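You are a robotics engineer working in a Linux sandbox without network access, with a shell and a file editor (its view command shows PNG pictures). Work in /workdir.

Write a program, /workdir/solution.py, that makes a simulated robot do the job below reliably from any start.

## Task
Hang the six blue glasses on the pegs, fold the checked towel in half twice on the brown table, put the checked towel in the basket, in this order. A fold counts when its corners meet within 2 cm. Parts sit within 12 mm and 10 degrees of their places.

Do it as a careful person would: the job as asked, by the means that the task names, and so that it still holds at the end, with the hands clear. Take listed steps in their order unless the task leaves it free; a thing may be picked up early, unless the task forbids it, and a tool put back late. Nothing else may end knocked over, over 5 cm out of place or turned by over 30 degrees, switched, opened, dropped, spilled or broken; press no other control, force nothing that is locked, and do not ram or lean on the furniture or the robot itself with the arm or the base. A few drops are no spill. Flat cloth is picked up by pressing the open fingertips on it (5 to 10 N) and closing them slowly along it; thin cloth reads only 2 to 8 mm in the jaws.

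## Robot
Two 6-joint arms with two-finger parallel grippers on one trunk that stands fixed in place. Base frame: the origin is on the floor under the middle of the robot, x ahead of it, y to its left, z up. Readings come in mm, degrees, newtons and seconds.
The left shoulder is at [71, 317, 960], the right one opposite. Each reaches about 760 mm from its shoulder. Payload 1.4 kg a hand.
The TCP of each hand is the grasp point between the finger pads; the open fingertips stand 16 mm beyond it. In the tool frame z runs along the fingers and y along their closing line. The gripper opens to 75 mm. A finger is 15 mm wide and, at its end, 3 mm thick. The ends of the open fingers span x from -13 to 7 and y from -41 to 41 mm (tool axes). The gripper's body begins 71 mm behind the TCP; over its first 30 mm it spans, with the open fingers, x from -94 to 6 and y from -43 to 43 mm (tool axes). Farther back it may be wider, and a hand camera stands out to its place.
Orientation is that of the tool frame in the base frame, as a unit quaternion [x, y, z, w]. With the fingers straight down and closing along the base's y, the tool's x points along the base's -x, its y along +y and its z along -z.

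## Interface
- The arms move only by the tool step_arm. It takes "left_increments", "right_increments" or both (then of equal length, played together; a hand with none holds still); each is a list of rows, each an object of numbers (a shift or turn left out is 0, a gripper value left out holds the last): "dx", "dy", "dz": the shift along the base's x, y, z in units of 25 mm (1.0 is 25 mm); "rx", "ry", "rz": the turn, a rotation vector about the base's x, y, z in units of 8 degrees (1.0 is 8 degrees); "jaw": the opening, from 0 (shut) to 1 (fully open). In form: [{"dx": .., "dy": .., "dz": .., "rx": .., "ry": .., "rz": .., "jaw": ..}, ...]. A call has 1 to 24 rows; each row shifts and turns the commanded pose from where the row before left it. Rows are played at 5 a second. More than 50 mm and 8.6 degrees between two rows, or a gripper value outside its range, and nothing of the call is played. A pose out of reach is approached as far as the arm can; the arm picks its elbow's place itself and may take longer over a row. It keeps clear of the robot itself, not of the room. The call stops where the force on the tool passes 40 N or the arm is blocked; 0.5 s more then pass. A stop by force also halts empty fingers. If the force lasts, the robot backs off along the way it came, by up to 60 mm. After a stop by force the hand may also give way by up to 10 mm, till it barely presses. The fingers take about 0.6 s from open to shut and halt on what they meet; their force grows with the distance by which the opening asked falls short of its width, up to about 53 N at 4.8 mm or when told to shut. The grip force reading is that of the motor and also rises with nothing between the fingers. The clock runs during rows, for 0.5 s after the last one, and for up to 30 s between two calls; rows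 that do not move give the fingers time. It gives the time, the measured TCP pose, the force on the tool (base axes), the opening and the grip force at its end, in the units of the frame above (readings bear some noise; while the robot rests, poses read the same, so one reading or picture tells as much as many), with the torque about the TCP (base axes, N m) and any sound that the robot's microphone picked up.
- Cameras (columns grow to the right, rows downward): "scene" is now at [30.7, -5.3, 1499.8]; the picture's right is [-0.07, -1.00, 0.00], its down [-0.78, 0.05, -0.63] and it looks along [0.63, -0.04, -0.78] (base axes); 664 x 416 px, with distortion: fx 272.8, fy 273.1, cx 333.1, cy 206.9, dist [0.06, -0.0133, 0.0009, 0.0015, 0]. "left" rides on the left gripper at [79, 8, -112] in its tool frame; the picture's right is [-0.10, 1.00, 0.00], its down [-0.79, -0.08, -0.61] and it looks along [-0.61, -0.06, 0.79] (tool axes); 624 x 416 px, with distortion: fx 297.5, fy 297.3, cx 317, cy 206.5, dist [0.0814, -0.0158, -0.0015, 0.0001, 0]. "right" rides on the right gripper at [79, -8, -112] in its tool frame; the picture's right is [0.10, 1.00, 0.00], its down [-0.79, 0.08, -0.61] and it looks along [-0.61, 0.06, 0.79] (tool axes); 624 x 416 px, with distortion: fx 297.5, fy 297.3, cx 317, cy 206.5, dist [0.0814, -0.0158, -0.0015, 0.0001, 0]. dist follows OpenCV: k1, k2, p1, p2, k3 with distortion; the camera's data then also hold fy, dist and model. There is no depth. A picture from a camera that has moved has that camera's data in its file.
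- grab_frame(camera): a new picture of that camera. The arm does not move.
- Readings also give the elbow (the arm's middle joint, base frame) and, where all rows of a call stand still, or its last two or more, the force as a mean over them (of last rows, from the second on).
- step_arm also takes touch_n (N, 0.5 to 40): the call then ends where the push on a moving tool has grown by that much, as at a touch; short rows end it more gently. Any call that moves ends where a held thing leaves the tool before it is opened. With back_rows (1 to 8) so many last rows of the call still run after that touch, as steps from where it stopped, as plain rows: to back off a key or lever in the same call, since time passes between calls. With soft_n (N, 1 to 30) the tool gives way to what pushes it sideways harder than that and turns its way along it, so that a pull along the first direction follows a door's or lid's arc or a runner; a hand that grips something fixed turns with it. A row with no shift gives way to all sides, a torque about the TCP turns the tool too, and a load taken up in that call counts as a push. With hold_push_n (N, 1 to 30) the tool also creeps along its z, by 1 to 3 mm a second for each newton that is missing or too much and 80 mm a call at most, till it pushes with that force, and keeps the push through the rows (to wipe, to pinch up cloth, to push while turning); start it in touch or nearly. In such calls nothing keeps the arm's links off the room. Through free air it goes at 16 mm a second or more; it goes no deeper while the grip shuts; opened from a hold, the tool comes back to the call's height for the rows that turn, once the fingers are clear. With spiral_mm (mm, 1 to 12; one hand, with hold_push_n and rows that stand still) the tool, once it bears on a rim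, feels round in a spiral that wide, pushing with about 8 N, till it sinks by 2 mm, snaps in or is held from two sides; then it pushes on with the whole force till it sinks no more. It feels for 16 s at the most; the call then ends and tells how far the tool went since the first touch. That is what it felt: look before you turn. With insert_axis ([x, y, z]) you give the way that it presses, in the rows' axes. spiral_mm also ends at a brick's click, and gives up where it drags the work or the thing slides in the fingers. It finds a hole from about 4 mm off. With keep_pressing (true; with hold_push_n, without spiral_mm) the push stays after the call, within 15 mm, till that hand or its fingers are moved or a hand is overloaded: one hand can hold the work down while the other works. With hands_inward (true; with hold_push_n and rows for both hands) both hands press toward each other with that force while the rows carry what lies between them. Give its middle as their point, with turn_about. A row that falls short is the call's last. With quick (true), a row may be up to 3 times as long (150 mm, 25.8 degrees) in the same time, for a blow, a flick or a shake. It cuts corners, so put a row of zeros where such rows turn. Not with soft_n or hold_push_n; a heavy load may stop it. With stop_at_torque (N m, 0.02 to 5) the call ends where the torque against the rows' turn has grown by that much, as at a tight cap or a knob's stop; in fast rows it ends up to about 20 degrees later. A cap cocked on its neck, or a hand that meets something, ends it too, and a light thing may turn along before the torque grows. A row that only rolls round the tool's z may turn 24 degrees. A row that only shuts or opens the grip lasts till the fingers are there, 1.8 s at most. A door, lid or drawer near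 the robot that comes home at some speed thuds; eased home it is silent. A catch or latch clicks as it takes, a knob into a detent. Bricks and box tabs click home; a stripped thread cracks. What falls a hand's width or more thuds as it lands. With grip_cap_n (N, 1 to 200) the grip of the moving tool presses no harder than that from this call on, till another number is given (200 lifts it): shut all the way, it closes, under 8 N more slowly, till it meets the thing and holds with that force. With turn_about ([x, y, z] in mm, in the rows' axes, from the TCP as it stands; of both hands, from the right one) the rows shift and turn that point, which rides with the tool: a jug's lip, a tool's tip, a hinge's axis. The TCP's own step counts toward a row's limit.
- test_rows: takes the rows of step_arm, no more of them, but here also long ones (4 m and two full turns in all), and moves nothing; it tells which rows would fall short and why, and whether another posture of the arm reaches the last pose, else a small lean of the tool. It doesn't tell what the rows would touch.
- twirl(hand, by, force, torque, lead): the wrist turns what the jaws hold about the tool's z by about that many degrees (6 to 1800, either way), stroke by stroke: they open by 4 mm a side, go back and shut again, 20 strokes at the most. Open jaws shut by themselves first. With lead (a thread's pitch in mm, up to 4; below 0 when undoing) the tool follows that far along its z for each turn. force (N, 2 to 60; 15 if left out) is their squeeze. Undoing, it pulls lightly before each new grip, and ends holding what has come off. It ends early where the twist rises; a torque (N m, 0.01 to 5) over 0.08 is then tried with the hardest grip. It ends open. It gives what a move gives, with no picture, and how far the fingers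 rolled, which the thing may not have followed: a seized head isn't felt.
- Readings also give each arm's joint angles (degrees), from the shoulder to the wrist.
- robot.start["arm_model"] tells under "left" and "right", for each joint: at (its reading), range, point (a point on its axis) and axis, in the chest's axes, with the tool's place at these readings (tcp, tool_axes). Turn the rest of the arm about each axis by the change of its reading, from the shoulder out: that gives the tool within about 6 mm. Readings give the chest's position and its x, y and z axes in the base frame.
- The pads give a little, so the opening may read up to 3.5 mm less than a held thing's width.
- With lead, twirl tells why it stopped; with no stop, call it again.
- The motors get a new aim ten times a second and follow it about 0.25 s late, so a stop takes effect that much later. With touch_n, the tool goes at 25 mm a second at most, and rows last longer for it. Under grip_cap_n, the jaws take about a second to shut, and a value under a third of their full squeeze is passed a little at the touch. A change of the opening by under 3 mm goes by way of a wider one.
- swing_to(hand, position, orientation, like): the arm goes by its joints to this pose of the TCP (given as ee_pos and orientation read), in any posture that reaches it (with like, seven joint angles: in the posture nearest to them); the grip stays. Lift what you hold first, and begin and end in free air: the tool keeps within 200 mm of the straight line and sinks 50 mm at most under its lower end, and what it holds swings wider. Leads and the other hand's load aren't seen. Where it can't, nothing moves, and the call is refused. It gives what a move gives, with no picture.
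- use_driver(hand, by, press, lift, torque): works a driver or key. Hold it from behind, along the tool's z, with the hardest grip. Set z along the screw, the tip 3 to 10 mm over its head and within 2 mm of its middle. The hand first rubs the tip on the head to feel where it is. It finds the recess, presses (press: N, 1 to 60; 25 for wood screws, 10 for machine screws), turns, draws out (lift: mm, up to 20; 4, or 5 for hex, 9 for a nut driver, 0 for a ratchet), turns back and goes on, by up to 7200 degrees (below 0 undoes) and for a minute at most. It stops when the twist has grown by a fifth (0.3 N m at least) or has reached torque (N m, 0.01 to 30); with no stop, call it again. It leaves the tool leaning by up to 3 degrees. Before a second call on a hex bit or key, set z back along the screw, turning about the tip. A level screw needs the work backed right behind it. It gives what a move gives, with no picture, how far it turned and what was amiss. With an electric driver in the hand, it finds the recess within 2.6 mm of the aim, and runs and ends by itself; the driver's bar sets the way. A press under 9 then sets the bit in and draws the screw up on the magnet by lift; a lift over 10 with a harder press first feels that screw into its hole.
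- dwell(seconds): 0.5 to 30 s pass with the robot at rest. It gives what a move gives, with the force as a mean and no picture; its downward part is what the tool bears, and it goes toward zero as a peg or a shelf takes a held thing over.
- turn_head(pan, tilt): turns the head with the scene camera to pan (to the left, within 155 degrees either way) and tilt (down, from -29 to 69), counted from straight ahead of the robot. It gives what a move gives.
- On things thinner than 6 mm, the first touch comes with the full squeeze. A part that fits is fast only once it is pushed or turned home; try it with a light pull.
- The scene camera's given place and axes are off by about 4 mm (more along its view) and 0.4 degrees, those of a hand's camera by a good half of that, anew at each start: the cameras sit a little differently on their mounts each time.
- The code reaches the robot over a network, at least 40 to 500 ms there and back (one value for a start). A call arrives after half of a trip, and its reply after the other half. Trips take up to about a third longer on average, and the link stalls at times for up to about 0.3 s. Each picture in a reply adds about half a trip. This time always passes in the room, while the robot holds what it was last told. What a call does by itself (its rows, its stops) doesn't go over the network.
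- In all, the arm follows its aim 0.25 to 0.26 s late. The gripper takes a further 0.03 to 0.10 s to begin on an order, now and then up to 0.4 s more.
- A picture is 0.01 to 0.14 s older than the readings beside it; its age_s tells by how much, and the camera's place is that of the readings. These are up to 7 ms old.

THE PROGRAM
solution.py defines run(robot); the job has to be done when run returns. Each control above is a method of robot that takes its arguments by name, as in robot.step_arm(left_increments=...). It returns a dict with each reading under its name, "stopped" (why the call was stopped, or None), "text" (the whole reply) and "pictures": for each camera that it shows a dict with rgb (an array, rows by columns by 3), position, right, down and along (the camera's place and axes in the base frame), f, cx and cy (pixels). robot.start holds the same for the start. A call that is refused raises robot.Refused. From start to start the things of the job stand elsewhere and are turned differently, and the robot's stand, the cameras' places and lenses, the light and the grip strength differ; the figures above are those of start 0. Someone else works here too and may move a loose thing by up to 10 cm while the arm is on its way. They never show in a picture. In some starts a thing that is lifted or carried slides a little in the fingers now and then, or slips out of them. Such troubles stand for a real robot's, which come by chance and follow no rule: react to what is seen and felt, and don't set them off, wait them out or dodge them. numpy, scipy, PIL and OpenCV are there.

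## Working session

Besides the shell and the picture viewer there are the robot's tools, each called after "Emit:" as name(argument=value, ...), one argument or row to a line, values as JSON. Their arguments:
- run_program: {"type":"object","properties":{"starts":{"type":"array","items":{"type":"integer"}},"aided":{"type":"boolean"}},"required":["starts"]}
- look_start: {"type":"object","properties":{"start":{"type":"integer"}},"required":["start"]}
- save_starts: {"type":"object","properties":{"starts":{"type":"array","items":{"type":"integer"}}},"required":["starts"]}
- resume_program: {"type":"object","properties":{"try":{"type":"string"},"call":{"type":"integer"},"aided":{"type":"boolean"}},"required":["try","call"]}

Start 0 reads:
clock: 0.0
left_ee_pos: [171.9, 531.0, 1024.1]
left_orientation: [-0.004, 1.0, 0.001, -0.004]
left_contact_force: [0.0, -0.5, -0.7]
left_moment: [0.01, 0.01, -0.01]
left_width: 75.0
left_finger_force: 0.0
left_joint angles: [-55.8, 2.3, 0.0, 92.3, 85.6, 90.4, -55.3]
left_elbow: [77.0, 325.1, 1224.1]
right_ee_pos: [270.4, -12.2, 985.2]
right_orientation: [-0.008, 1.0, 0.006, -0.001]
right_contact_force: [-0.1, -0.5, 0.1]
right_moment: [0.02, 0.01, 0.0]
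right_width: 75.0
right_finger_force: 0.1
right_joint angles: [48.3, 25.1, 0.0, 72.6, 81.9, 89.5, 47.5]
right_elbow: [148.0, -201.1, 1199.0]
chest position: [-0.0, -0.1, 959.8]
chest axes: [[1.0, -0.0002, 0.0], [0.0002, 1.0, 0.0], [0.0, 0.0, 1.0]]
head pan, tilt: [-3.9, 51.0]
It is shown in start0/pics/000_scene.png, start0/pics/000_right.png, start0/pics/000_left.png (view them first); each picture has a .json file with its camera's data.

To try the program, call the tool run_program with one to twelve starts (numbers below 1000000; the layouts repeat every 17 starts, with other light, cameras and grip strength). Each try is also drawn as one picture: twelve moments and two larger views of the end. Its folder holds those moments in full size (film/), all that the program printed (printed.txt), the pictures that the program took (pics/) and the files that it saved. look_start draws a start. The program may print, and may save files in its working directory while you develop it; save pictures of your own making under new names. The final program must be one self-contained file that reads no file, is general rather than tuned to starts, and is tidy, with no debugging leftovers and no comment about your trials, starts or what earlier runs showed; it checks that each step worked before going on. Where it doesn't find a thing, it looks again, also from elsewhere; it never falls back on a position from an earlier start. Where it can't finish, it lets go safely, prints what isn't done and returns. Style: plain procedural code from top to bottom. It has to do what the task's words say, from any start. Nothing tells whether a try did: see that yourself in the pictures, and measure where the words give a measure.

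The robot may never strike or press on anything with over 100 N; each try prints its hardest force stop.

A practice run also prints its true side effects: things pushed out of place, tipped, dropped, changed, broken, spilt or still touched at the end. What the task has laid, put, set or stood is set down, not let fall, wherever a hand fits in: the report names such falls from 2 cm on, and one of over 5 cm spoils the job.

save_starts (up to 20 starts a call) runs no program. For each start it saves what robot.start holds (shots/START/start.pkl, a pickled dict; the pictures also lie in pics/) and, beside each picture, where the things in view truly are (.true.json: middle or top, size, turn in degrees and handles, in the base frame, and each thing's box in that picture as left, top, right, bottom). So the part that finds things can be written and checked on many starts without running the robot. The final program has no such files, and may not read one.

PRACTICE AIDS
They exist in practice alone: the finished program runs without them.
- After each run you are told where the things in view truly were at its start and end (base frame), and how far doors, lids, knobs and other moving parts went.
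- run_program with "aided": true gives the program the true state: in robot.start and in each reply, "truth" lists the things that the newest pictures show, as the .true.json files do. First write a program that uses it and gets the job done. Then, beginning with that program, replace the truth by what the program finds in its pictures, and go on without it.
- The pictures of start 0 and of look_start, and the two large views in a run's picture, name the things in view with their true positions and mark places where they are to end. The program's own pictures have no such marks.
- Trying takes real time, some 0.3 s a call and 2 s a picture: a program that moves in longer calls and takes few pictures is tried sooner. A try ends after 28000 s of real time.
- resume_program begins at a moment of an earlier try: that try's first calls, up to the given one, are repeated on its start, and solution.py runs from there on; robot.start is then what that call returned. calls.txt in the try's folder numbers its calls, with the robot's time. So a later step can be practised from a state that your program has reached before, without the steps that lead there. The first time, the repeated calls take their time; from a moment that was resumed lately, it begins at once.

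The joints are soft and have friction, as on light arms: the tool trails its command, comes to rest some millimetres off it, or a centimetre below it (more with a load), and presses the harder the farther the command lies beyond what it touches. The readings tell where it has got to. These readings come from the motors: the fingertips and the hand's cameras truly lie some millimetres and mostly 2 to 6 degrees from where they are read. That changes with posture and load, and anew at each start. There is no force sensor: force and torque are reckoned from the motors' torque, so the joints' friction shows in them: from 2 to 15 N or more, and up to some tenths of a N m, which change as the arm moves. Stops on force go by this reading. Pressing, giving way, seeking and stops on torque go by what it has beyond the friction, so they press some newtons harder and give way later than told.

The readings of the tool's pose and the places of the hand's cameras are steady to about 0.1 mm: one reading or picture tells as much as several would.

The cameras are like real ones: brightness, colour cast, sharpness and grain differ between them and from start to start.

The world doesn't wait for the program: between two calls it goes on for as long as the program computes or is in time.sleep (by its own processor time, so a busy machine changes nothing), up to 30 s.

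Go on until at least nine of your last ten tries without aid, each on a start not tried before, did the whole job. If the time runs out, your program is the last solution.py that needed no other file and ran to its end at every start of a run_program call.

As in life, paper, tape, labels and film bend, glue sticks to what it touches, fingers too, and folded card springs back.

```bash
cd /workdir; ls -laR . | head -50; nproc; free -g; python3 -c "import numpy, scipy, cv2, PIL, sys; print(sys.version, numpy.__version__, scipy.__version__, cv2.__version__, PIL.__version__)"; pip list 2>/dev/null
```

```text
.:
total 16
drwxr-xr-x  4 agent agent 4096 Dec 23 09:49 .
drwxr-xr-x 22 root  root  4096 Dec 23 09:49 ..
drwxr-xr-x  2 agent agent 4096 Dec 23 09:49 pics
drwxr-xr-x  3 agent agent 4096 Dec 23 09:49 start0

./pics:
total 8
drwxr-xr-x 2 agent agent 4096 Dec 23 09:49 .
drwxr-xr-x 4 agent agent 4096 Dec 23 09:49 ..

./start0:
total 12
drwxr-xr-x 3 agent agent 4096 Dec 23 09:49 .
drwxr-xr-x 4 agent agent 4096 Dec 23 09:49 ..
drwxr-xr-x 2 agent agent 4096 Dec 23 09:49 pics

./start0/pics:
total 1064
drwxr-xr-x 2 agent agent   4096 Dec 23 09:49 .
drwxr-xr-x 3 agent agent   4096 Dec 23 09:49 ..
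-rw-r--r-- 1 agent agent    275 Jan  1  1970 000_left.json
-rw-r--r-- 1 agent agent 324749 Jan  1  1970 000_left.png
-rw-r--r-- 1 agent agent    275 Jan  1  1970 000_right.json
-rw-r--r-- 1 agent agent 318049 Jan  1  1970 000_right.png
-rw-r--r-- 1 agent agent    271 Jan  1  1970 000_scene.json
-rw-r--r-- 1 agent agent 418455 Jan  1  1970 000_scene.png
2
               total        used        free      shared  buff/cache   available
Mem:               3           0           3           0           0           3
Swap:              0           0           0
3.13.15 (main, Aug  5 2026, 12:25:43) [GCC 15.3.0] 2.3.5 1.16.1 4.12.0 12.3.0
```

View /workdir/start0/pics/000_scene.png

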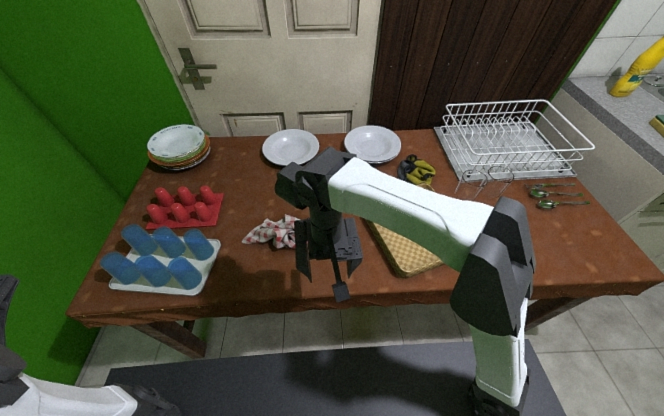

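View /workdir/start0/pics/000_right.png

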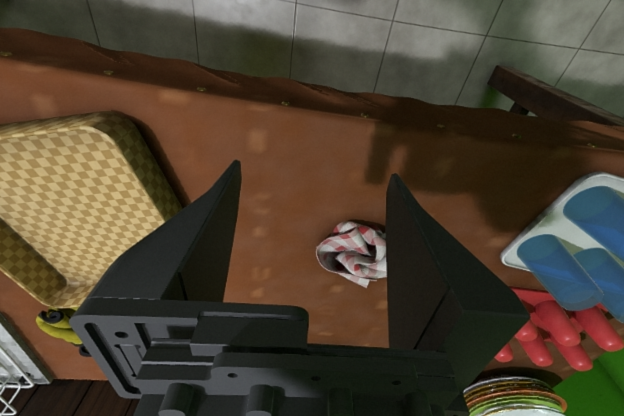

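View /workdir/start0/pics/000_left.png

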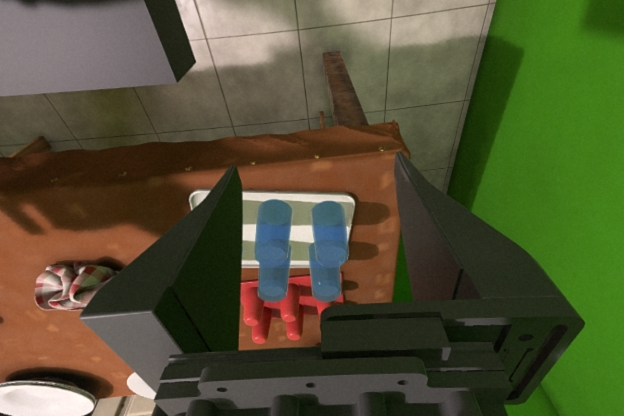

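Emit:
look_start(
  start=0,
)

```text
clock: 0.0
left_ee_pos: [171.9, 531.0, 1024.1]
left_orientation: [-0.004, 1.0, 0.001, -0.004]
left_contact_force: [0.0, -0.5, -0.7]
left_moment: [0.01, 0.01, -0.01]
left_width: 75.0
left_finger_force: 0.0
left_joint angles: [-55.8, 2.3, 0.0, 92.3, 85.6, 90.4, -55.3]
left_elbow: [77.0, 325.1, 1224.1]
right_ee_pos: [270.4, -12.2, 985.2]
right_orientation: [-0.008, 1.0, 0.006, -0.001]
right_contact_force: [-0.1, -0.5, 0.1]
right_moment: [0.02, 0.01, 0.0]
right_width: 75.0
right_finger_force: 0.1
right_joint angles: [48.3, 25.1, 0.0, 72.6, 81.9, 89.5, 47.5]
right_elbow: [148.0, -201.1, 1199.0]
chest position: [-0.0, -0.1, 959.8]
chest axes: [[1.0, -0.0002, 0.0], [0.0002, 1.0, 0.0], [0.0, 0.0, 1.0]]
head pan, tilt: [-3.9, 51.0]
pictures: runs/001_start0/pics/000_scene.png, runs/001_start0/pics/000_right.png, runs/001_start0/pics/000_left.png
```

Emit:
save_starts(
  starts=[0,1,2,3,4,5,6,7,8,9,10,11,12,13,14,15,16],
)

```text
shots/0: start.pkl, 
shots/1: start.pkl, 
shots/2: start.pkl, 
shots/3: start.pkl, pics/000_scene.true.json, pics/000_right.true.json, pics/000_left.true.json
shots/4: start.pkl, pics/000_scene.true.json, pics/000_right.true.json, pics/000_left.true.json
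shots/5: start.pkl, pics/000_scene.true.json, pics/000_right.true.json, pics/000_left.true.json
shots/6: start.pkl, 
shots/7: start.pkl, 
shots/8: start.pkl, 
shots/9: start.pkl, 
shots/10: start.pkl, pics/000_scene.true.json, pics/000_right.true.json, pics/000_left.true.json
shots/11: start.pkl, 
shots/12: start.pkl, 
shots/13: start.pkl, 
shots/14: start.pkl, 
shots/15: start.pkl, 
shots/16: start.pkl, 
```

```bash
cd /workdir; cat start0/pics/*.json; which python3 python; python3 -m pip list 2>/dev/null; which gcc g++ cc
```

```text
{"position": [93.6, 538.0, 1136.3], "right": [0.0887, 0.9961, 0.0026], "down": [0.7921, -0.0721, 0.6061], "along": [0.6039, -0.0518, -0.7954], "f": 297.5, "cx": 317.0, "cy": 206.5, "fy": 297.3, "dist": [0.0814, -0.0158, -0.0015, 0.0001, 0], "model": "radial", "age_s": 0.042}{"position": [190.9, -22.0, 1097.8], "right": [-0.1132, 0.9935, 0.0133], "down": [0.7871, 0.0816, 0.6114], "along": [0.6063, 0.0797, -0.7912], "f": 297.5, "cx": 317.0, "cy": 206.5, "fy": 297.3, "dist": [0.0814, -0.0158, -0.0015, 0.0001, 0], "model": "radial", "age_s": 0.051}{"position": [30.7, -5.3, 1499.8], "right": [-0.0689, -0.9976, 0.0], "down": [-0.7755, 0.0536, -0.6291], "along": [0.6276, -0.0434, -0.7773], "f": 272.8, "cx": 333.1, "cy": 206.9, "fy": 273.1, "dist": [0.06, -0.0133, 0.0009, 0.0015, 0], "model": "radial", "age_s": 0.028}/bin/python3
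/bin/pythonwhich: no gcc in (/usr/local/sbin:/usr/local/bin:/usr/sbin:/usr/bin:/sbin:/bin)
which: no g++ in (/usr/local/sbin:/usr/local/bin:/usr/sbin:/usr/bin:/sbin:/bin)
which: no cc in (/usr/local/sbin:/usr/local/bin:/usr/sbin:/usr/bin:/sbin:/bin)
```

```bash
cd /workdir; find shots runs -type f | head -120; cat shots/3/pics/000_scene.true.json; echo; cat shots/3/pics/000_left.true.json
```

```text
shots/3/start.pkl
shots/3/pics/000_scene.png
shots/3/pics/000_left.json
shots/3/pics/000_left.png
shots/3/pics/000_scene.json
shots/3/pics/000_scene.true.json
shots/3/pics/000_right.true.json
shots/3/pics/000_right.png
shots/3/pics/000_left.true.json
shots/3/pics/000_right.json
shots/8/start.pkl
shots/8/pics/000_scene.png
shots/8/pics/000_left.json
shots/8/pics/000_left.png
shots/8/pics/000_scene.json
shots/8/pics/000_right.png
shots/8/pics/000_right.json
shots/5/start.pkl
shots/5/pics/000_scene.png
shots/5/pics/000_left.json
shots/5/pics/000_left.png
shots/5/pics/000_scene.json
shots/5/pics/000_scene.true.json
shots/5/pics/000_right.true.json
shots/5/pics/000_right.png
shots/5/pics/000_left.true.json
shots/5/pics/000_right.json
shots/9/start.pkl
shots/9/pics/000_scene.png
shots/9/pics/000_left.json
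shots/9/pics/000_left.png
shots/9/pics/000_scene.json
shots/9/pics/000_right.png
shots/9/pics/000_right.json
shots/2/start.pkl
shots/2/pics/000_scene.png
shots/2/pics/000_left.json
shots/2/pics/000_left.png
shots/2/pics/000_scene.json
shots/2/pics/000_right.png
shots/2/pics/000_right.json
shots/11/start.pkl
shots/11/pics/000_scene.png
shots/11/pics/000_left.json
shots/11/pics/000_left.png
shots/11/pics/000_scene.json
shots/11/pics/000_right.png
shots/11/pics/000_right.json
shots/13/start.pkl
shots/13/pics/000_scene.png
shots/13/pics/000_left.json
shots/13/pics/000_left.png
shots/13/pics/000_scene.json
shots/13/pics/000_right.png
shots/13/pics/000_right.json
shots/6/start.pkl
shots/6/pics/000_scene.png
shots/6/pics/000_left.json
shots/6/pics/000_left.png
shots/6/pics/000_scene.json
shots/6/pics/000_right.png
shots/6/pics/000_right.json
shots/14/start.pkl
shots/14/pics/000_scene.png
shots/14/pics/000_left.json
shots/14/pics/000_left.png
shots/14/pics/000_scene.json
shots/14/pics/000_right.png
shots/14/pics/000_right.json
shots/7/start.pkl
shots/7/pics/000_scene.png
shots/7/pics/000_left.json
shots/7/pics/000_left.png
shots/7/pics/000_scene.json
shots/7/pics/000_right.png
shots/7/pics/000_right.json
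shots/0/start.pkl
shots/0/pics/000_scene.png
shots/0/pics/000_left.json
shots/0/pics/000_left.png
shots/0/pics/000_scene.json
shots/0/pics/000_right.png
shots/0/pics/000_right.json
shots/10/start.pkl
shots/10/pics/000_scene.png
shots/10/pics/000_left.json
shots/10/pics/000_left.png
shots/10/pics/000_scene.json
shots/10/pics/000_scene.true.json
shots/10/pics/000_right.true.json
shots/10/pics/000_right.png
shots/10/pics/000_left.true.json
shots/10/pics/000_right.json
shots/15/start.pkl
shots/15/pics/000_scene.png
shots/15/pics/000_left.json
shots/15/pics/000_left.png
shots/15/pics/000_scene.json
shots/15/pics/000_right.png
shots/15/pics/000_right.json
shots/12/start.pkl
shots/12/pics/000_scene.png
shots/12/pics/000_left.json
shots/12/pics/000_left.png
shots/12/pics/000_scene.json
shots/12/pics/000_right.png
shots/12/pics/000_right.json
shots/16/start.pkl
shots/16/pics/000_scene.png
shots/16/pics/000_left.json
shots/16/pics/000_left.png
shots/16/pics/000_scene.json
shots/16/pics/000_right.png
shots/16/pics/000_right.json
shots/4/start.pkl
shots/4/pics/000_scene.png
shots/4/pics/000_left.json
shots/4/pics/000_left.png
shots/4/pics/000_scene.json
shots/4/pics/000_scene.true.json
{"time_s": 0.0, "things": [{"name": "blue glass", "centre": [490.0, 521.0, 801.0], "size": [60.0, 58.0, 95.0], "yaw": -86.0, "tilt": 180, "foot_top_z": [754.0, 849.0], "box": [174, 197, 205, 233]}, {"name": "blue glass", "centre": [496.0, 434.0, 801.0], "size": [60.0, 58.0, 95.0], "yaw": -86.0, "tilt": 180, "foot_top_z": [754.0, 849.0], "box": [205, 201, 234, 236]}, {"name": "blue glass", "centre": [502.0, 346.0, 801.0], "size": [60.0, 58.0, 95.0], "yaw": -86.0, "tilt": 180, "foot_top_z": [754.0, 849.0], "box": [237, 204, 263, 239]}, {"name": "blue glass", "centre": [400.0, 515.0, 801.0], "size": [60.0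, 58.0, 95.0], "yaw": -86.0, "tilt": 180, "foot_top_z": [754.0, 849.0], "box": [157, 224, 192, 260]}, {"name": "blue glass", "centre": [406.0, 427.0, 801.0], "size": [60.0, 58.0, 95.0], "yaw": -86.0, "tilt": 180, "foot_top_z": [754.0, 849.0], "box": [191, 227, 223, 263]}, {"name": "blue glass", "centre": [412.0, 340.0, 801.0], "size": [60.0, 58.0, 95.0], "yaw": -86.0, "tilt": 180, "foot_top_z": [754.0, 849.0], "box": [225, 231, 254, 267]}, {"name": "checked towel", "centre": [521.0, 118.0, 774.0], "corners": [[592.0, 180.0, 760.0], [509.0, 256.0, 751.0], [468.0, 64.0, 783.0], [525.0, 23.0, 763.0]], "top_z": 824.0, "own_corners": [[510.0, 139.0, 751.0], [525.0, 23.0, 763.0], [530.0, 114.0, 813.0], [509.0, 256.0, 751.0]], "lies_open": 0.21, "box": [283, 213, 351, 255]}, {"name": "brown table", "top": [695.0, -144.0, 750.0], "size": [1643.0, 741.0], "yaw": -90.0}, {"name": "towel basket", "top": [538.0, -289.0, 754.0], "size": [252.0, 272.0], "yaw": -66.0}, {"name": "draining tray", "centre": [451.0, 430.0, 755.0], "size": [260.0, 180.0, 10.0], "yaw": -86.0, "tilt": 0, "foot_top_z": [750.0, 760.0], "box": [160, 212, 269, 274]}, {"name": "basket", "centre": [538.0, -289.0, 775.0], "size": [260.0, 280.0, 50.0], "yaw": -66.0, "tilt": 0, "foot_top_z": [750.0, 800.0], "box": [415, 202, 520, 317]}]}
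{"time_s": 0.0, "things": [{"name": "blue glass", "centre": [490.0, 521.0, 801.0], "size": [60.0, 58.0, 95.0], "yaw": -86.0, "tilt": 180, "foot_top_z": [754.0, 849.0], "box": [326, 263, 361, 308]}, {"name": "blue glass", "centre": [496.0, 434.0, 801.0], "size": [60.0, 58.0, 95.0], "yaw": -86.0, "tilt": 180, "foot_top_z": [754.0, 849.0], "box": [267, 266, 308, 339]}, {"name": "blue glass", "centre": [502.0, 346.0, 801.0], "size": [60.0, 58.0, 95.0], "yaw": -86.0, "tilt": 180, "foot_top_z": [754.0, 849.0], "box": [240, 272, 255, 338]}, {"name": "blue glass", "centre": [400.0, 515.0, 801.0], "size": [60.0, 58.0, 95.0], "yaw": -86.0, "tilt": 180, "foot_top_z": [754.0, 849.0], "box": [315, 216, 354, 294]}, {"name": "blue glass", "centre": [406.0, 427.0, 801.0], "size": [60.0, 58.0, 95.0], "yaw": -86.0, "tilt": 180, "foot_top_z": [754.0, 849.0], "box": [248, 224, 296, 300]}, {"name": "blue glass", "centre": [412.0, 340.0, 801.0], "size": [60.0, 58.0, 95.0], "yaw": -86.0, "tilt": 180, "foot_top_z": [754.0, 849.0]}, {"name": "checked towel", "centre": [521.0, 118.0, 774.0], "corners": [[592.0, 180.0, 760.0], [509.0, 256.0, 751.0], [468.0, 64.0, 783.0], [525.0, 23.0, 763.0]], "top_z": 824.0, "own_corners": [[510.0, 139.0, 751.0], [525.0, 23.0, 763.0], [530.0, 114.0, 813.0], [509.0, 256.0, 751.0]], "lies_open": 0.21, "box": [53, 280, 115, 333]}, {"name": "brown table", "top": [695.0, -144.0, 750.0], "size": [1643.0, 741.0], "yaw": -90.0}, {"name": "towel basket", "top": [538.0, -289.0, 754.0], "size": [252.0, 272.0], "yaw": -66.0}, {"name": "draining tray", "centre": [451.0, 430.0, 755.0], "size": [260.0, 180.0, 10.0], "yaw": -86.0, "tilt": 0, "foot_top_z": [750.0, 760.0], "box": [242, 205, 370, 301]}, {"name": "basket", "centre": [538.0, -289.0, 775.0], "size": [260.0, 280.0, 50.0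], "yaw": -66.0, "tilt": 0, "foot_top_z": [750.0, 800.0], "box": [-17, 312, 22, 367]}]}
```

View /workdir/runs/001_start0/pics/000_scene.png

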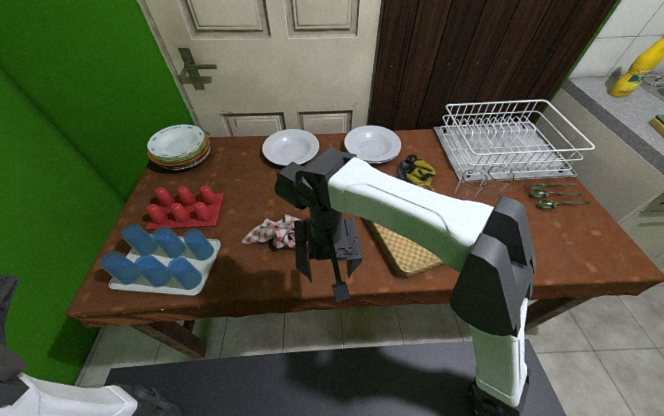

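```bash
cd /workdir; mkdir -p dev; cat > dev/mont.py <<'E'
import sys, cv2, numpy as np
def mont(files, out, cols=3, scale=1.0, labels=None):
    ims=[]
    for i,f in enumerate(files):
        im = cv2.imread(f) if isinstance(f,str) else f.copy()
        if scale!=1: im=cv2.resize(im,None,fx=scale,fy=scale,interpolation=cv2.INTER_AREA if scale<1 else cv2.INTER_CUBIC)
        t = labels[i] if labels else (f[-34:] if isinstance(f,str) else str(i))
        cv2.putText(im,t,(4,14),0,0.45,(0,0,0),3); cv2.putText(im,t,(4,14),0,0.45,(255,255,255),1)
        ims.append(im)
    h=max(i.shape[0] for i in ims); w=max(i.shape[1] for i in ims)
    rows=(len(ims)+cols-1)//cols
    M=np.zeros((rows*h,cols*w,3),np.uint8)
    for k,im in enumerate(ims):
        M[(k//cols)*h:(k//cols)*h+im.shape[0],(k%cols)*w:(k%cols)*w+im.shape[1]]=im
    cv2.imwrite(out,M)
if __name__=='__main__':
    mont(sys.argv[4:],sys.argv[1],int(sys.argv[2]),float(sys.argv[3]))
E
python3 dev/mont.py dev/m1.png 3 1 shots/{0,1,2,3,4,5,6,7,8}/pics/000_scene.png; python3 dev/mont.py dev/m2.png 3 1 shots/{9,10,11,12,13,14,15,16}/pics/000_scene.png
python3 - <<'E'
import pickle, json
s=pickle.load(open('/workdir/shots/3/start.pkl','rb'))
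for k,v in s.items():
    if k=='pictures':
        for c,p in v.items(): print(c,{a:(b.shape if hasattr(b,'shape') and b.ndim>1 else b) for a,b in p.items()})
    else: print(k,':',v)
for i in (4,5,10):
    print(i)
    for t in json.load(open(f'/workdir/shots/{i}/pics/000_scene.true.json'))['things']: print('  ',t)
E
```

```text
stopped : None
text : clock: 0.0
left_ee_pos: [179.8, 532.1, 982.6]
left_orientation: [-0.004, 1.0, 0.008, 0.0]
left_contact_force: [-0.6, 0.0, 0.7]
left_moment: [0.02, -0.01, -0.02]
left_width: 75.0
left_finger_force: 0.1
left_joint angles: [-54.5, 2.0, 0.0, 102.0, 75.3, 90.5, -54.0]
left_elbow: [77.0, 324.1, 1224.0]
right_ee_pos: [269.9, -16.8, 985.3]
right_orientation: [-0.007, 1.0, 0.005, -0.002]
right_contact_force: [-1.4, -0.3, 0.2]
right_moment: [0.02, 0.0, 0.0]
right_width: 75.0
right_finger_force: 0.1
right_joint angles: [47.9, 24.3, 0.0, 73.9, 81.5, 89.4, 47.1]
right_elbow: [146.0, -204.9, 1201.1]
chest position: [-0.1, -0.0, 959.9]
chest axes: [[1.0, -0.0002, 0.0], [0.0002, 1.0, 0.0], [0.0, 0.0, 1.0]]
head pan, tilt: [11.2, 50.5]
clock : 0.0
left_ee_pos : [179.8, 532.1, 982.6]
left_orientation : [-0.004, 1.0, 0.008, 0.0]
left_contact_force : [-0.6, 0.0, 0.7]
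left_moment : [0.02, -0.01, -0.02]
left_width : 75.0
left_finger_force : 0.1
left_joint angles : [-54.5, 2.0, 0.0, 102.0, 75.3, 90.5, -54.0]
left_elbow : [77.0, 324.1, 1224.0]
right_ee_pos : [269.9, -16.8, 985.3]
right_orientation : [-0.007, 1.0, 0.005, -0.002]
right_contact_force : [-1.4, -0.3, 0.2]
right_moment : [0.02, 0.0, 0.0]
right_width : 75.0
right_finger_force : 0.1
right_joint angles : [47.9, 24.3, 0.0, 73.9, 81.5, 89.4, 47.1]
right_elbow : [146.0, -204.9, 1201.1]
chest position : [-0.1, -0.0, 959.9]
chest axes : [[1.0, -0.0002, 0.0], [0.0002, 1.0, 0.0], [0.0, 0.0, 1.0]]
head pan, tilt : [11.2, 50.5]
scene {'position': array([  29.8,   15. , 1500.5]), 'right': array([ 0.1941, -0.981 ,  0.    ]), 'down': array([-0.757 , -0.1498, -0.636 ]), 'along': array([ 0.6239,  0.1235, -0.7717]), 'f': 307.5, 'cx': 333.1, 'cy': 206.9, 'fy': 307.8, 'dist': array([ 0.06  , -0.0133,  0.0009,  0.0015,  0.    ]), 'model': 'radial', 'age_s': 0.027, 'rgb': (416, 664, 3)}
right {'position': array([ 191.8,  -26.6, 1098.4]), 'right': array([-0.1112,  0.9938,  0.012 ]), 'down': array([0.7883, 0.0809, 0.6099]), 'along': array([ 0.6051,  0.0772, -0.7925]), 'f': 297.5, 'cx': 317.0, 'cy': 206.5, 'fy': 297.3, 'dist': array([ 0.0814, -0.0158, -0.0015,  0.0001,  0.    ]), 'model': 'radial', 'age_s': 0.038, 'rgb': (416, 624, 3)}
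left {'position': array([ 100.4,  536.7, 1094.3]), 'right': array([0.0899, 0.9958, 0.0155]), 'down': array([ 0.7876, -0.0805,  0.6109]), 'along': array([ 0.6096, -0.0427, -0.7915]), 'f': 297.5, 'cx': 317.0, 'cy': 206.5, 'fy': 297.3, 'dist': array([ 0.0814, -0.0158, -0.0015,  0.0001,  0.    ]), 'model': 'radial', 'age_s': 0.02, 'rgb': (416, 624, 3)}
arm_model : {'left': {'at': [-54.51, 1.98, 0.0, 101.99, 75.31, 90.53, -54.02], 'range': [[-148.0, 173.0], [-88.0, 118.0], [0.0, 0.0], [2.0, 175.0], [-88.0, 88.0], [2.0, 178.0], [-118.0, 118.0]], 'point': [[60.0, 300.0, -40.9], [71.6, 316.3, 0.0], [71.6, 316.3, 0.0], [76.9, 323.7, 263.8], [223.4, 529.1, 262.9], [246.8, 562.0, 189.4], [223.9, 530.4, 153.6]], 'axis': [[0.0, 0.0, -1.0], [-0.8143, 0.5805, 0.0], [0.0, 0.0, 0.0], [-0.8143, 0.5805, 0.0], [-0.8143, 0.5805, 0.0], [0.5805, 0.8142, 0.0126], [0.0003, -0.0157, 0.9999]], 'slides': [False, False, False, False, False, False, False], 'tcp': [179.8, 532.1, 22.7], 'tool_axes': [[-1.0, -0.0087, 0.0002], [-0.0087, 0.9998, 0.0157], [-0.0003, 0.0157, -0.9999]]}, 'right': {'at': [47.95, 24.27, 0.0, 73.87, 81.55, 89.39, 47.11], 'range': [[-148.0, 173.0], [-88.0, 118.0], [0.0, 0.0], [2.0, 175.0], [-88.0, 88.0], [2.0, 178.0], [-118.0, 118.0]], 'point': [[60.0, -300.0, -40.9], [73.4, -285.1, 0.0], [73.4, -285.1, 0.0], [146.1, -204.6, 240.7], [314.2, -18.2, 265.4], [341.0, 11.4, 191.6], [314.3, -17.5, 156.1]], 'axis': [[0.0, 0.0, 1.0], [-0.7425, 0.6698, 0.0], [0.0, 0.0, 0.0], [-0.7425, 0.6698, 0.0], [-0.7425, 0.6698, 0.0], [-0.6698, -0.7425, -0.0054], [-0.0043, 0.0112, -0.9999]], 'slides': [False, False, False, False, False, False, False], 'tcp': [269.8, -16.7, 25.3], 'tool_axes': [[-0.9999, -0.0147, 0.0041], [-0.0147, 0.9998, 0.0112], [-0.0043, 0.0112, -0.9999]]}}
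4
   {'name': 'blue glass', 'centre': [458.0, 373.0, 801.0], 'size': [60.0, 58.0, 95.0], 'yaw': -97.0, 'tilt': 180, 'foot_top_z': [754.0, 849.0], 'box': [218, 238, 243, 267]}
   {'name': 'blue glass', 'centre': [447.0, 286.0, 801.0], 'size': [60.0, 58.0, 95.0], 'yaw': -97.0, 'tilt': 180, 'foot_top_z': [754.0, 849.0], 'box': [245, 242, 268, 271]}
   {'name': 'blue glass', 'centre': [437.0, 199.0, 801.0], 'size': [60.0, 58.0, 95.0], 'yaw': -97.0, 'tilt': 180, 'foot_top_z': [754.0, 849.0], 'box': [272, 246, 292, 276]}
   {'name': 'blue glass', 'centre': [368.0, 384.0, 801.0], 'size': [60.0, 58.0, 95.0], 'yaw': -97.0, 'tilt': 180, 'foot_top_z': [754.0, 849.0], 'box': [202, 262, 232, 293]}
   {'name': 'blue glass', 'centre': [358.0, 297.0, 801.0], 'size': [60.0, 58.0, 95.0], 'yaw': -97.0, 'tilt': 180, 'foot_top_z': [754.0, 849.0], 'box': [231, 267, 257, 298]}
   {'name': 'blue glass', 'centre': [347.0, 210.0, 801.0], 'size': [60.0, 58.0, 95.0], 'yaw': -97.0, 'tilt': 180, 'foot_top_z': [754.0, 849.0], 'box': [260, 272, 284, 303]}
   {'name': 'checked towel', 'centre': [471.0, -32.0, 774.0], 'corners': [[542.0, 30.0, 760.0], [459.0, 106.0, 751.0], [418.0, -86.0, 783.0], [474.0, -127.0, 763.0]], 'top_z': 824.0, 'own_corners': [[460.0, -11.0, 751.0], [474.0, -127.0, 763.0], [480.0, -36.0, 813.0], [459.0, 106.0, 751.0]], 'lies_open': 0.21, 'box': [312, 243, 373, 276]}
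   {'name': 'towel basket', 'top': [440.0, -409.0, 754.0], 'size': [252.0, 272.0], 'yaw': -89.0}
   {'name': 'draining tray', 'centre': [403.0, 292.0, 755.0], 'size': [260.0, 180.0, 10.0], 'yaw': -97.0, 'tilt': 0, 'foot_top_z': [750.0, 760.0], 'box': [203, 248, 298, 310]}
   {'name': 'basket', 'centre': [440.0, -409.0, 775.0], 'size': [260.0, 280.0, 50.0], 'yaw': -89.0, 'tilt': 0, 'foot_top_z': [750.0, 800.0], 'box': [420, 243, 501, 325]}
5
   {'name': 'blue glass', 'centre': [493.0, 536.0, 801.0], 'size': [60.0, 58.0, 95.0], 'yaw': -87.0, 'tilt': 180, 'foot_top_z': [754.0, 849.0], 'box': [170, 161, 203, 197]}
   {'name': 'blue glass', 'centre': [497.0, 449.0, 801.0], 'size': [60.0, 58.0, 95.0], 'yaw': -87.0, 'tilt': 180, 'foot_top_z': [754.0, 849.0], 'box': [202, 165, 233, 201]}
   {'name': 'blue glass', 'centre': [502.0, 361.0, 801.0], 'size': [60.0, 58.0, 95.0], 'yaw': -87.0, 'tilt': 180, 'foot_top_z': [754.0, 849.0], 'box': [234, 168, 262, 205]}
   {'name': 'blue glass', 'centre': [403.0, 532.0, 801.0], 'size': [60.0, 58.0, 95.0], 'yaw': -87.0, 'tilt': 180, 'foot_top_z': [754.0, 849.0], 'box': [154, 188, 191, 224]}
   {'name': 'blue glass', 'centre': [408.0, 444.0, 801.0], 'size': [60.0, 58.0, 95.0], 'yaw': -87.0, 'tilt': 180, 'foot_top_z': [754.0, 849.0], 'box': [188, 191, 222, 228]}
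   {'name': 'blue glass', 'centre': [412.0, 356.0, 801.0], 'size': [60.0, 58.0, 95.0], 'yaw': -87.0, 'tilt': 180, 'foot_top_z': [754.0, 849.0], 'box': [222, 195, 253, 232]}
   {'name': 'checked towel', 'centre': [521.0, 118.0, 774.0], 'corners': [[592.0, 180.0, 760.0], [509.0, 256.0, 751.0], [468.0, 64.0, 783.0], [525.0, 23.0, 763.0]], 'top_z': 824.0, 'own_corners': [[510.0, 139.0, 751.0], [525.0, 23.0, 763.0], [530.0, 114.0, 813.0], [509.0, 256.0, 751.0]], 'lies_open': 0.21, 'box': [288, 179, 360, 220]}
   {'name': 'brown table', 'top': [695.0, -144.0, 750.0], 'size': [1643.0, 741.0], 'yaw': -90.0}
   {'name': 'towel basket', 'top': [541.0, -297.0, 754.0], 'size': [252.0, 272.0], 'yaw': -89.0}
   {'name': 'draining tray', 'centre': [452.0, 446.0, 755.0], 'size': [260.0, 180.0, 10.0], 'yaw': -87.0, 'tilt': 0, 'foot_top_z': [750.0, 760.0], 'box': [160, 176, 268, 238]}
10
   {'name': 'blue glass', 'centre': [491.0, 435.0, 801.0], 'size': [60.0, 58.0, 95.0], 'yaw': -86.0, 'tilt': 180, 'foot_top_z': [754.0, 849.0], 'box': [175, 179, 209, 215]}
   {'name': 'blue glass', 'centre': [497.0, 347.0, 801.0], 'size': [60.0, 58.0, 95.0], 'yaw': -86.0, 'tilt': 180, 'foot_top_z': [754.0, 849.0], 'box': [210, 180, 240, 217]}
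   {'name': 'blue glass', 'centre': [503.0, 260.0, 801.0], 'size': [60.0, 58.0, 95.0], 'yaw': -86.0, 'tilt': 180, 'foot_top_z': [754.0, 849.0], 'box': [244, 181, 271, 217]}
   {'name': 'blue glass', 'centre': [401.0, 429.0, 801.0], 'size': [60.0, 58.0, 95.0], 'yaw': -86.0, 'tilt': 180, 'foot_top_z': [754.0, 849.0], 'box': [163, 208, 200, 245]}
   {'name': 'blue glass', 'centre': [407.0, 341.0, 801.0], 'size': [60.0, 58.0, 95.0], 'yaw': -86.0, 'tilt': 180, 'foot_top_z': [754.0, 849.0], 'box': [200, 209, 233, 245]}
   {'name': 'blue glass', 'centre': [413.0, 254.0, 801.0], 'size': [60.0, 58.0, 95.0], 'yaw': -86.0, 'tilt': 180, 'foot_top_z': [754.0, 849.0], 'box': [237, 209, 266, 247]}
   {'name': 'checked towel', 'centre': [521.0, 18.0, 774.0], 'corners': [[592.0, 80.0, 760.0], [509.0, 156.0, 751.0], [468.0, -36.0, 783.0], [524.0, -77.0, 763.0]], 'top_z': 824.0, 'own_corners': [[510.0, 39.0, 751.0], [524.0, -77.0, 763.0], [530.0, 14.0, 813.0], [509.0, 156.0, 751.0]], 'lies_open': 0.21, 'box': [297, 185, 351, 223]}
   {'name': 'brown table', 'top': [695.0, -244.0, 750.0], 'size': [1643.0, 741.0], 'yaw': -90.0}
   {'name': 'towel basket', 'top': [529.0, -326.0, 754.0], 'size': [252.0, 272.0], 'yaw': -68.0}
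   {'name': 'draining tray', 'centre': [452.0, 344.0, 755.0], 'size': [260.0, 180.0, 10.0], 'yaw': -86.0, 'tilt': 0, 'foot_top_z': [750.0, 760.0], 'box': [168, 193, 277, 253]}
```

View /workdir/dev/m1.png

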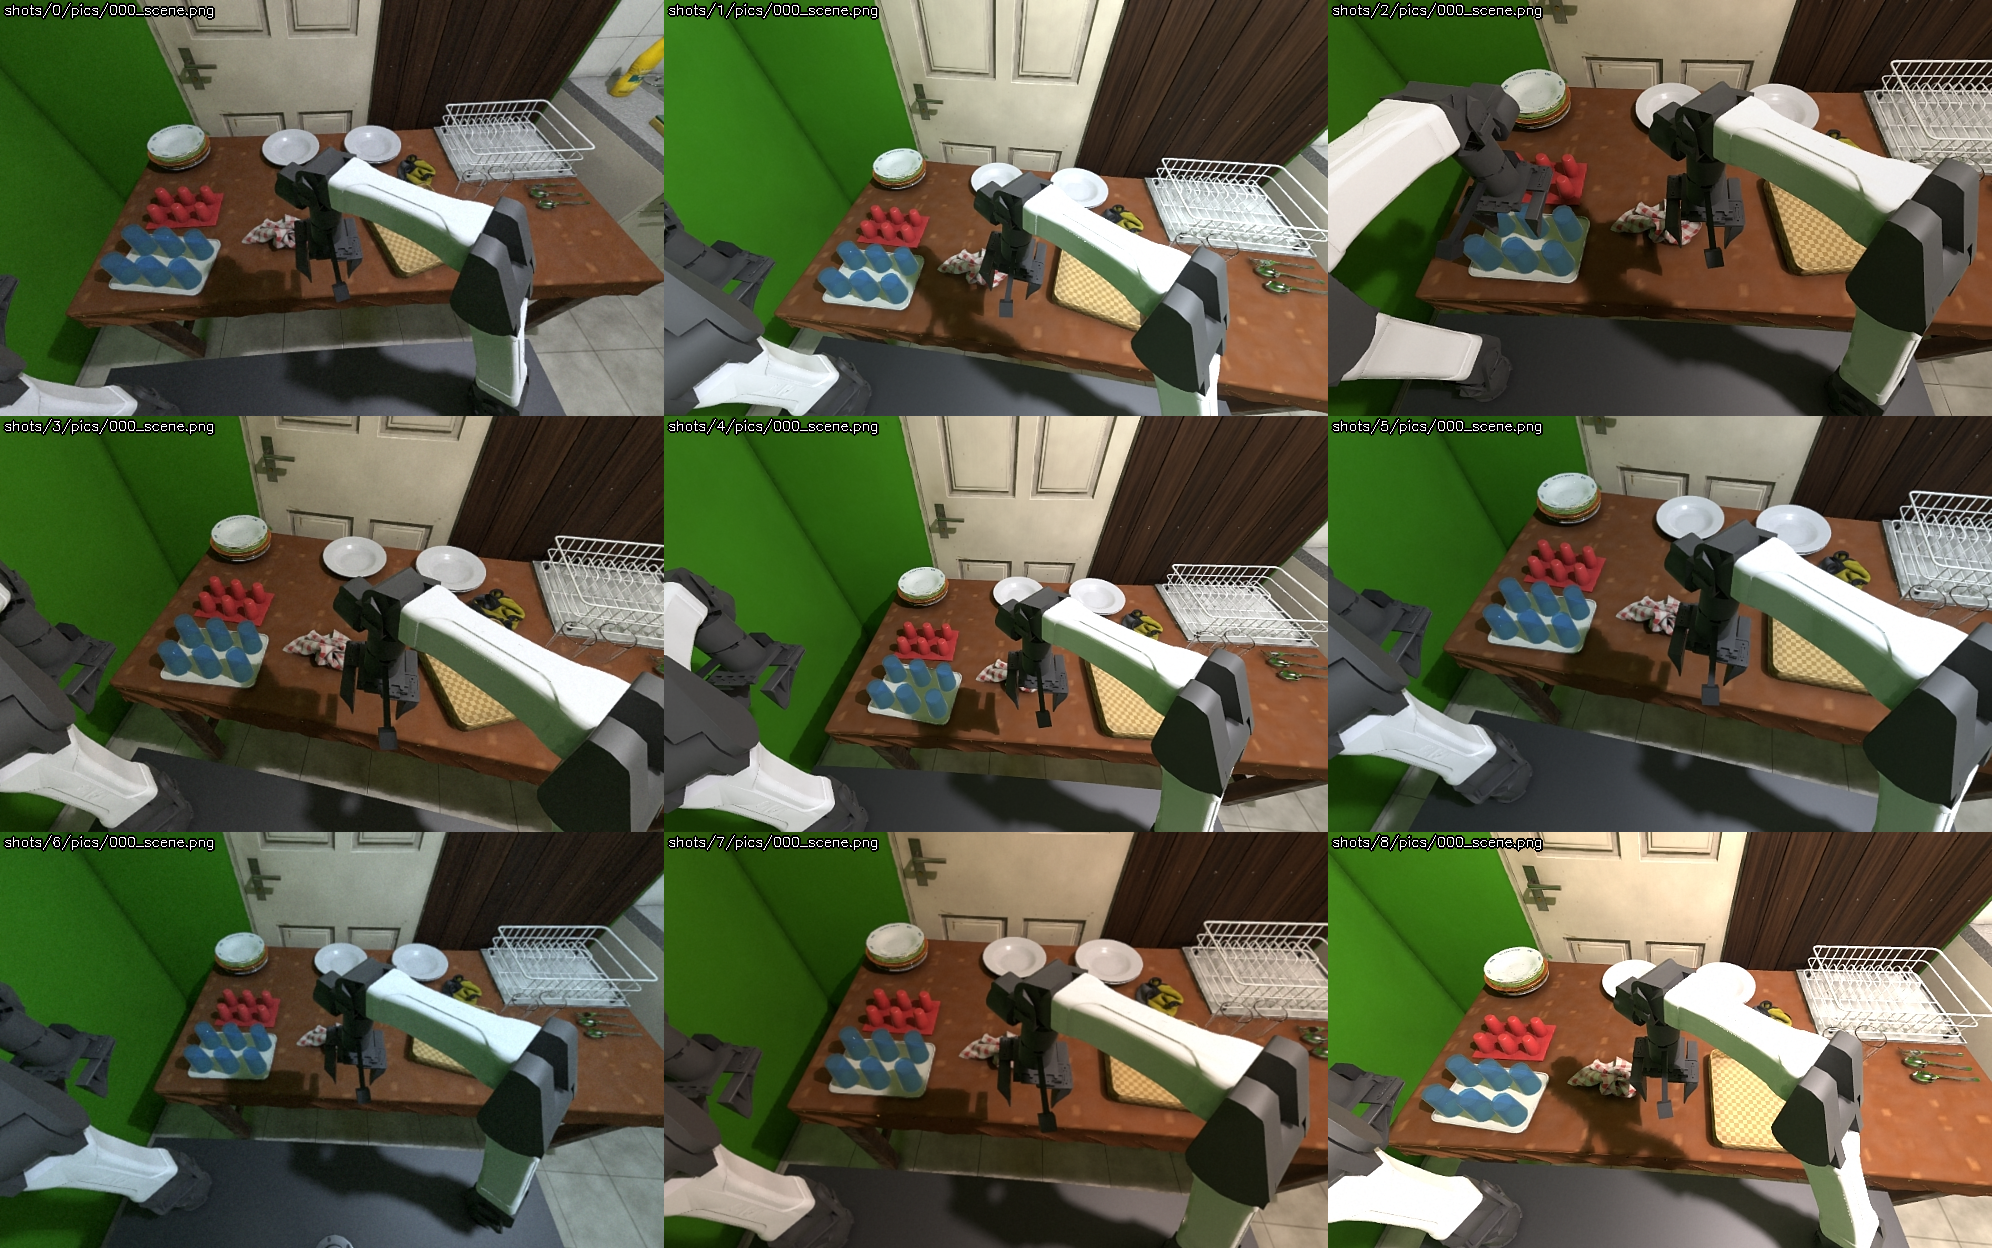

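View /workdir/dev/m2.png

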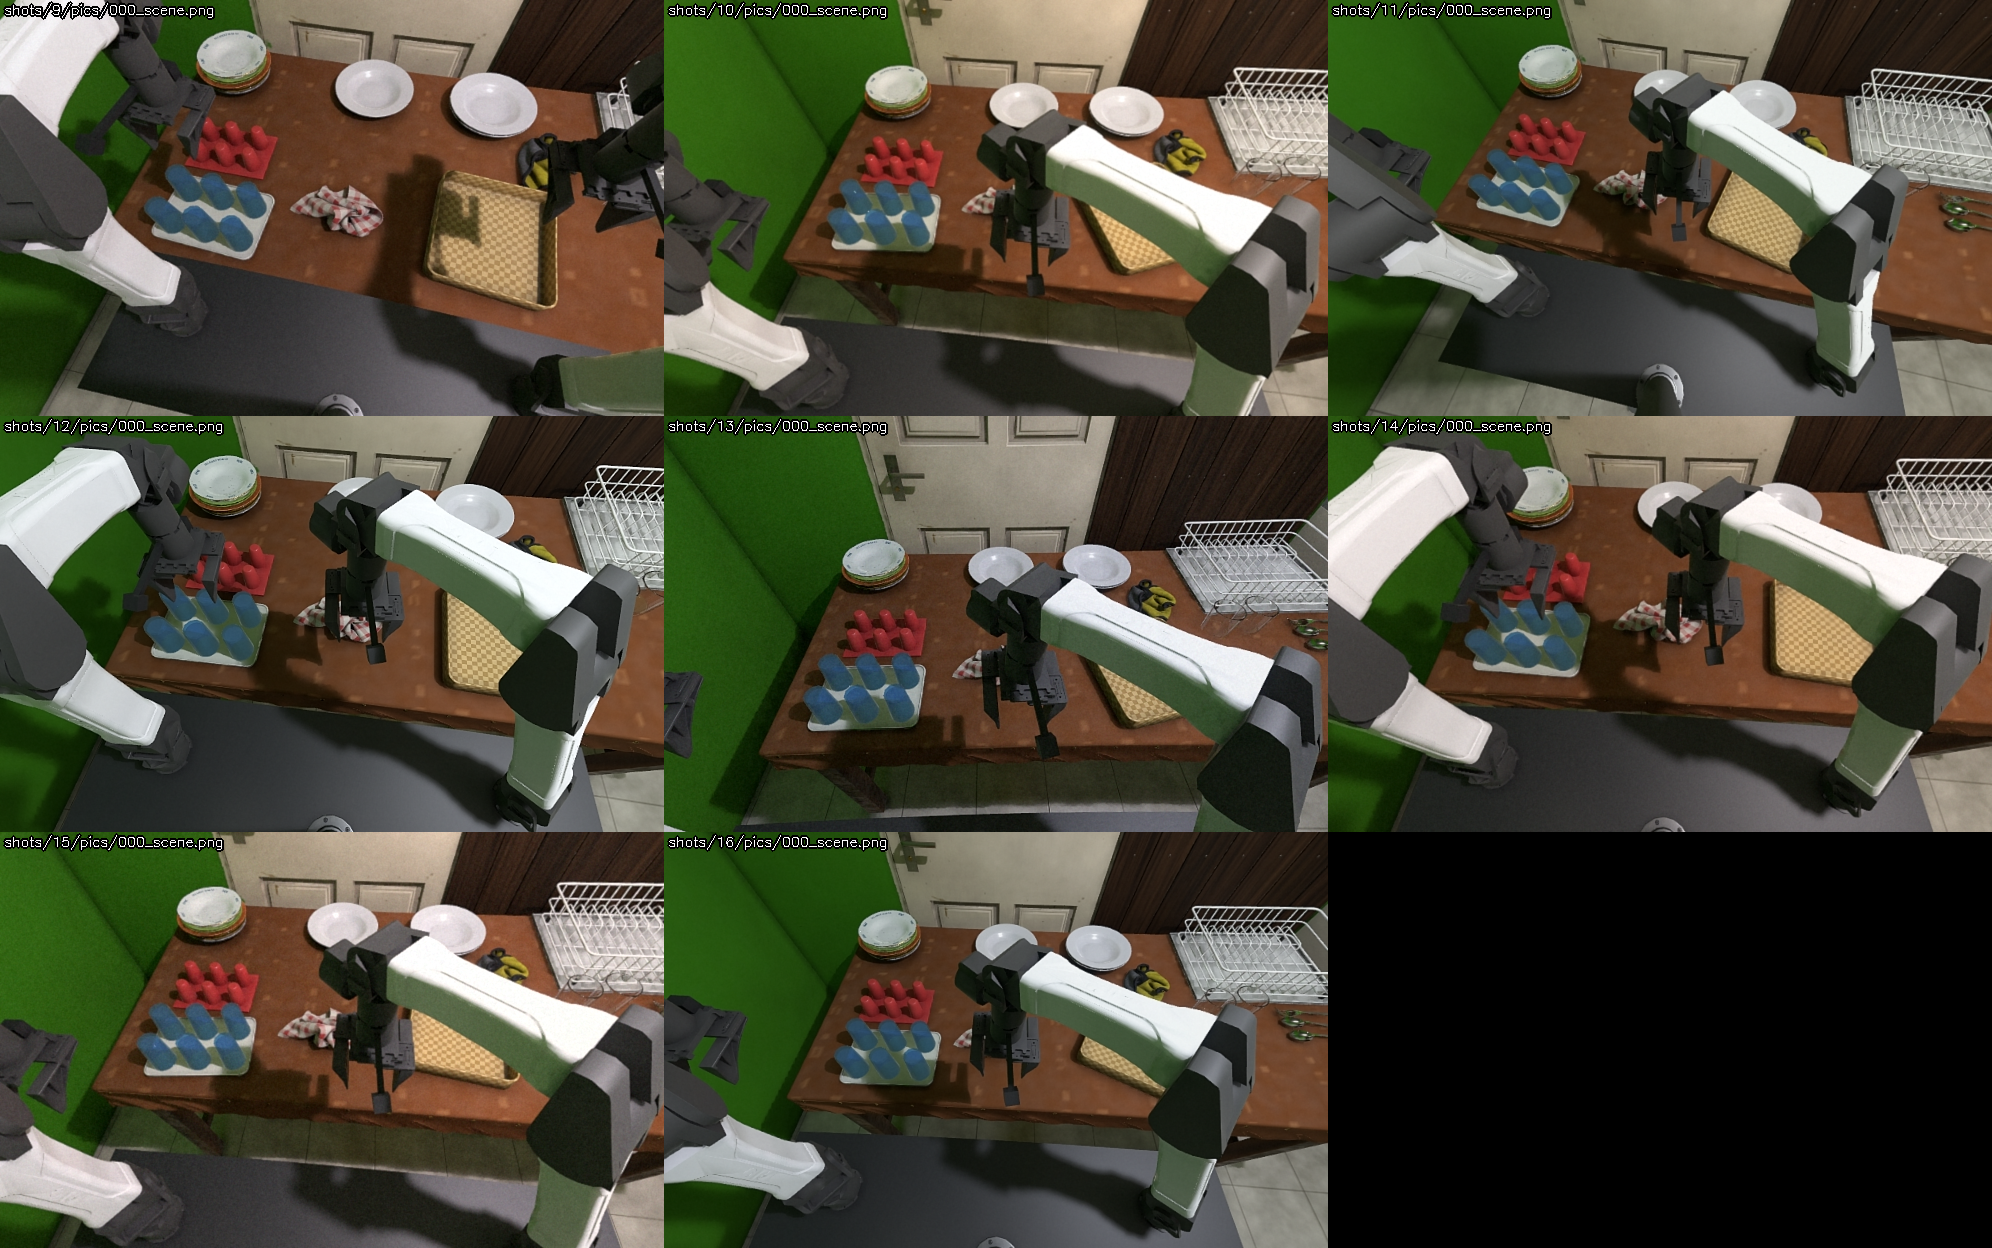

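```bash
cd /workdir; cat > solution.py <<'E'
import numpy as np, time, json, pickle
from scipy.spatial.transform import Rotation as Rot
def pose(r,h): return np.array(r[h+'_ee_pos'],float), Rot.from_quat(r[h+'_orientation'])
def rows(dp, dr=(0,0,0), n=None, jaw=None):
    dp=np.array(dp,float); dr=np.array(dr,float)
    if n is None: n=int(max(1,np.ceil(np.linalg.norm(dp)/30),np.ceil(np.linalg.norm(dr)/7)))
    out=[]
    for i in range(n):
        d=dict(dx=dp[0]/n/25,dy=dp[1]/n/25,dz=dp[2]/n/25,rx=dr[0]/n/8,ry=dr[1]/n/8,rz=dr[2]/n/8)
        if jaw is not None: d['jaw']=jaw
        out.append(d)
    return out
def run(robot):
    print([m for m in dir(robot) if not m.startswith('_')])
    print(robot.start.keys()); print(robot.start.get('truth'))
    def show(tag,r):
        print('==',tag,round(time.time()-t0,1),r['stopped'],list(r.get('pictures',{}).keys()))
        print(r['text'])
    t0=time.time()
    r=robot.step_arm(right_increments=rows([50,-350,100])); show('r away',r); print(r.keys())
    r=robot.grab_frame(camera='scene'); show('scene',r); print(r.keys()); print(r.get('truth'))
    r=robot.step_arm(right_increments=rows([0,0,0])); show('zero',r)
    r=robot.step_arm(right_increments=rows([0,0,0])); show('zero',r)
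    r=robot.step_arm(right_increments=rows([10,0,0])); show('10',r)
    r=robot.step_arm(right_increments=rows([-10,0,0])); show('-10',r)
    r=robot.step_arm(right_increments=rows([2,0,0])); show('2',r)
    r=robot.step_arm(right_increments=rows([2,0,0])); show('2',r)
    r=robot.step_arm(right_increments=rows([120,450,-100])); show('over towel',r)
    r=robot.grab_frame(camera='right'); show('right',r); print(r.get('truth'))
    r=robot.step_arm(left_increments=rows([300,-100,0])); show('over glasses',r)
    r=robot.grab_frame(camera='left'); show('left',r)
    r=robot.step_arm(left_increments=rows([130,0,-30])); show('over pegs',r)
    r=robot.grab_frame(camera='left'); show('left',r)
    r=robot.test_rows(left_increments=rows([200,0,0])); show('test',r); print(r)
    r=robot.dwell(seconds=5); show('dwell',r)
    r=robot.turn_head(pan=0,tilt=60); show('head',r)
E
```

```text
(no output)
```

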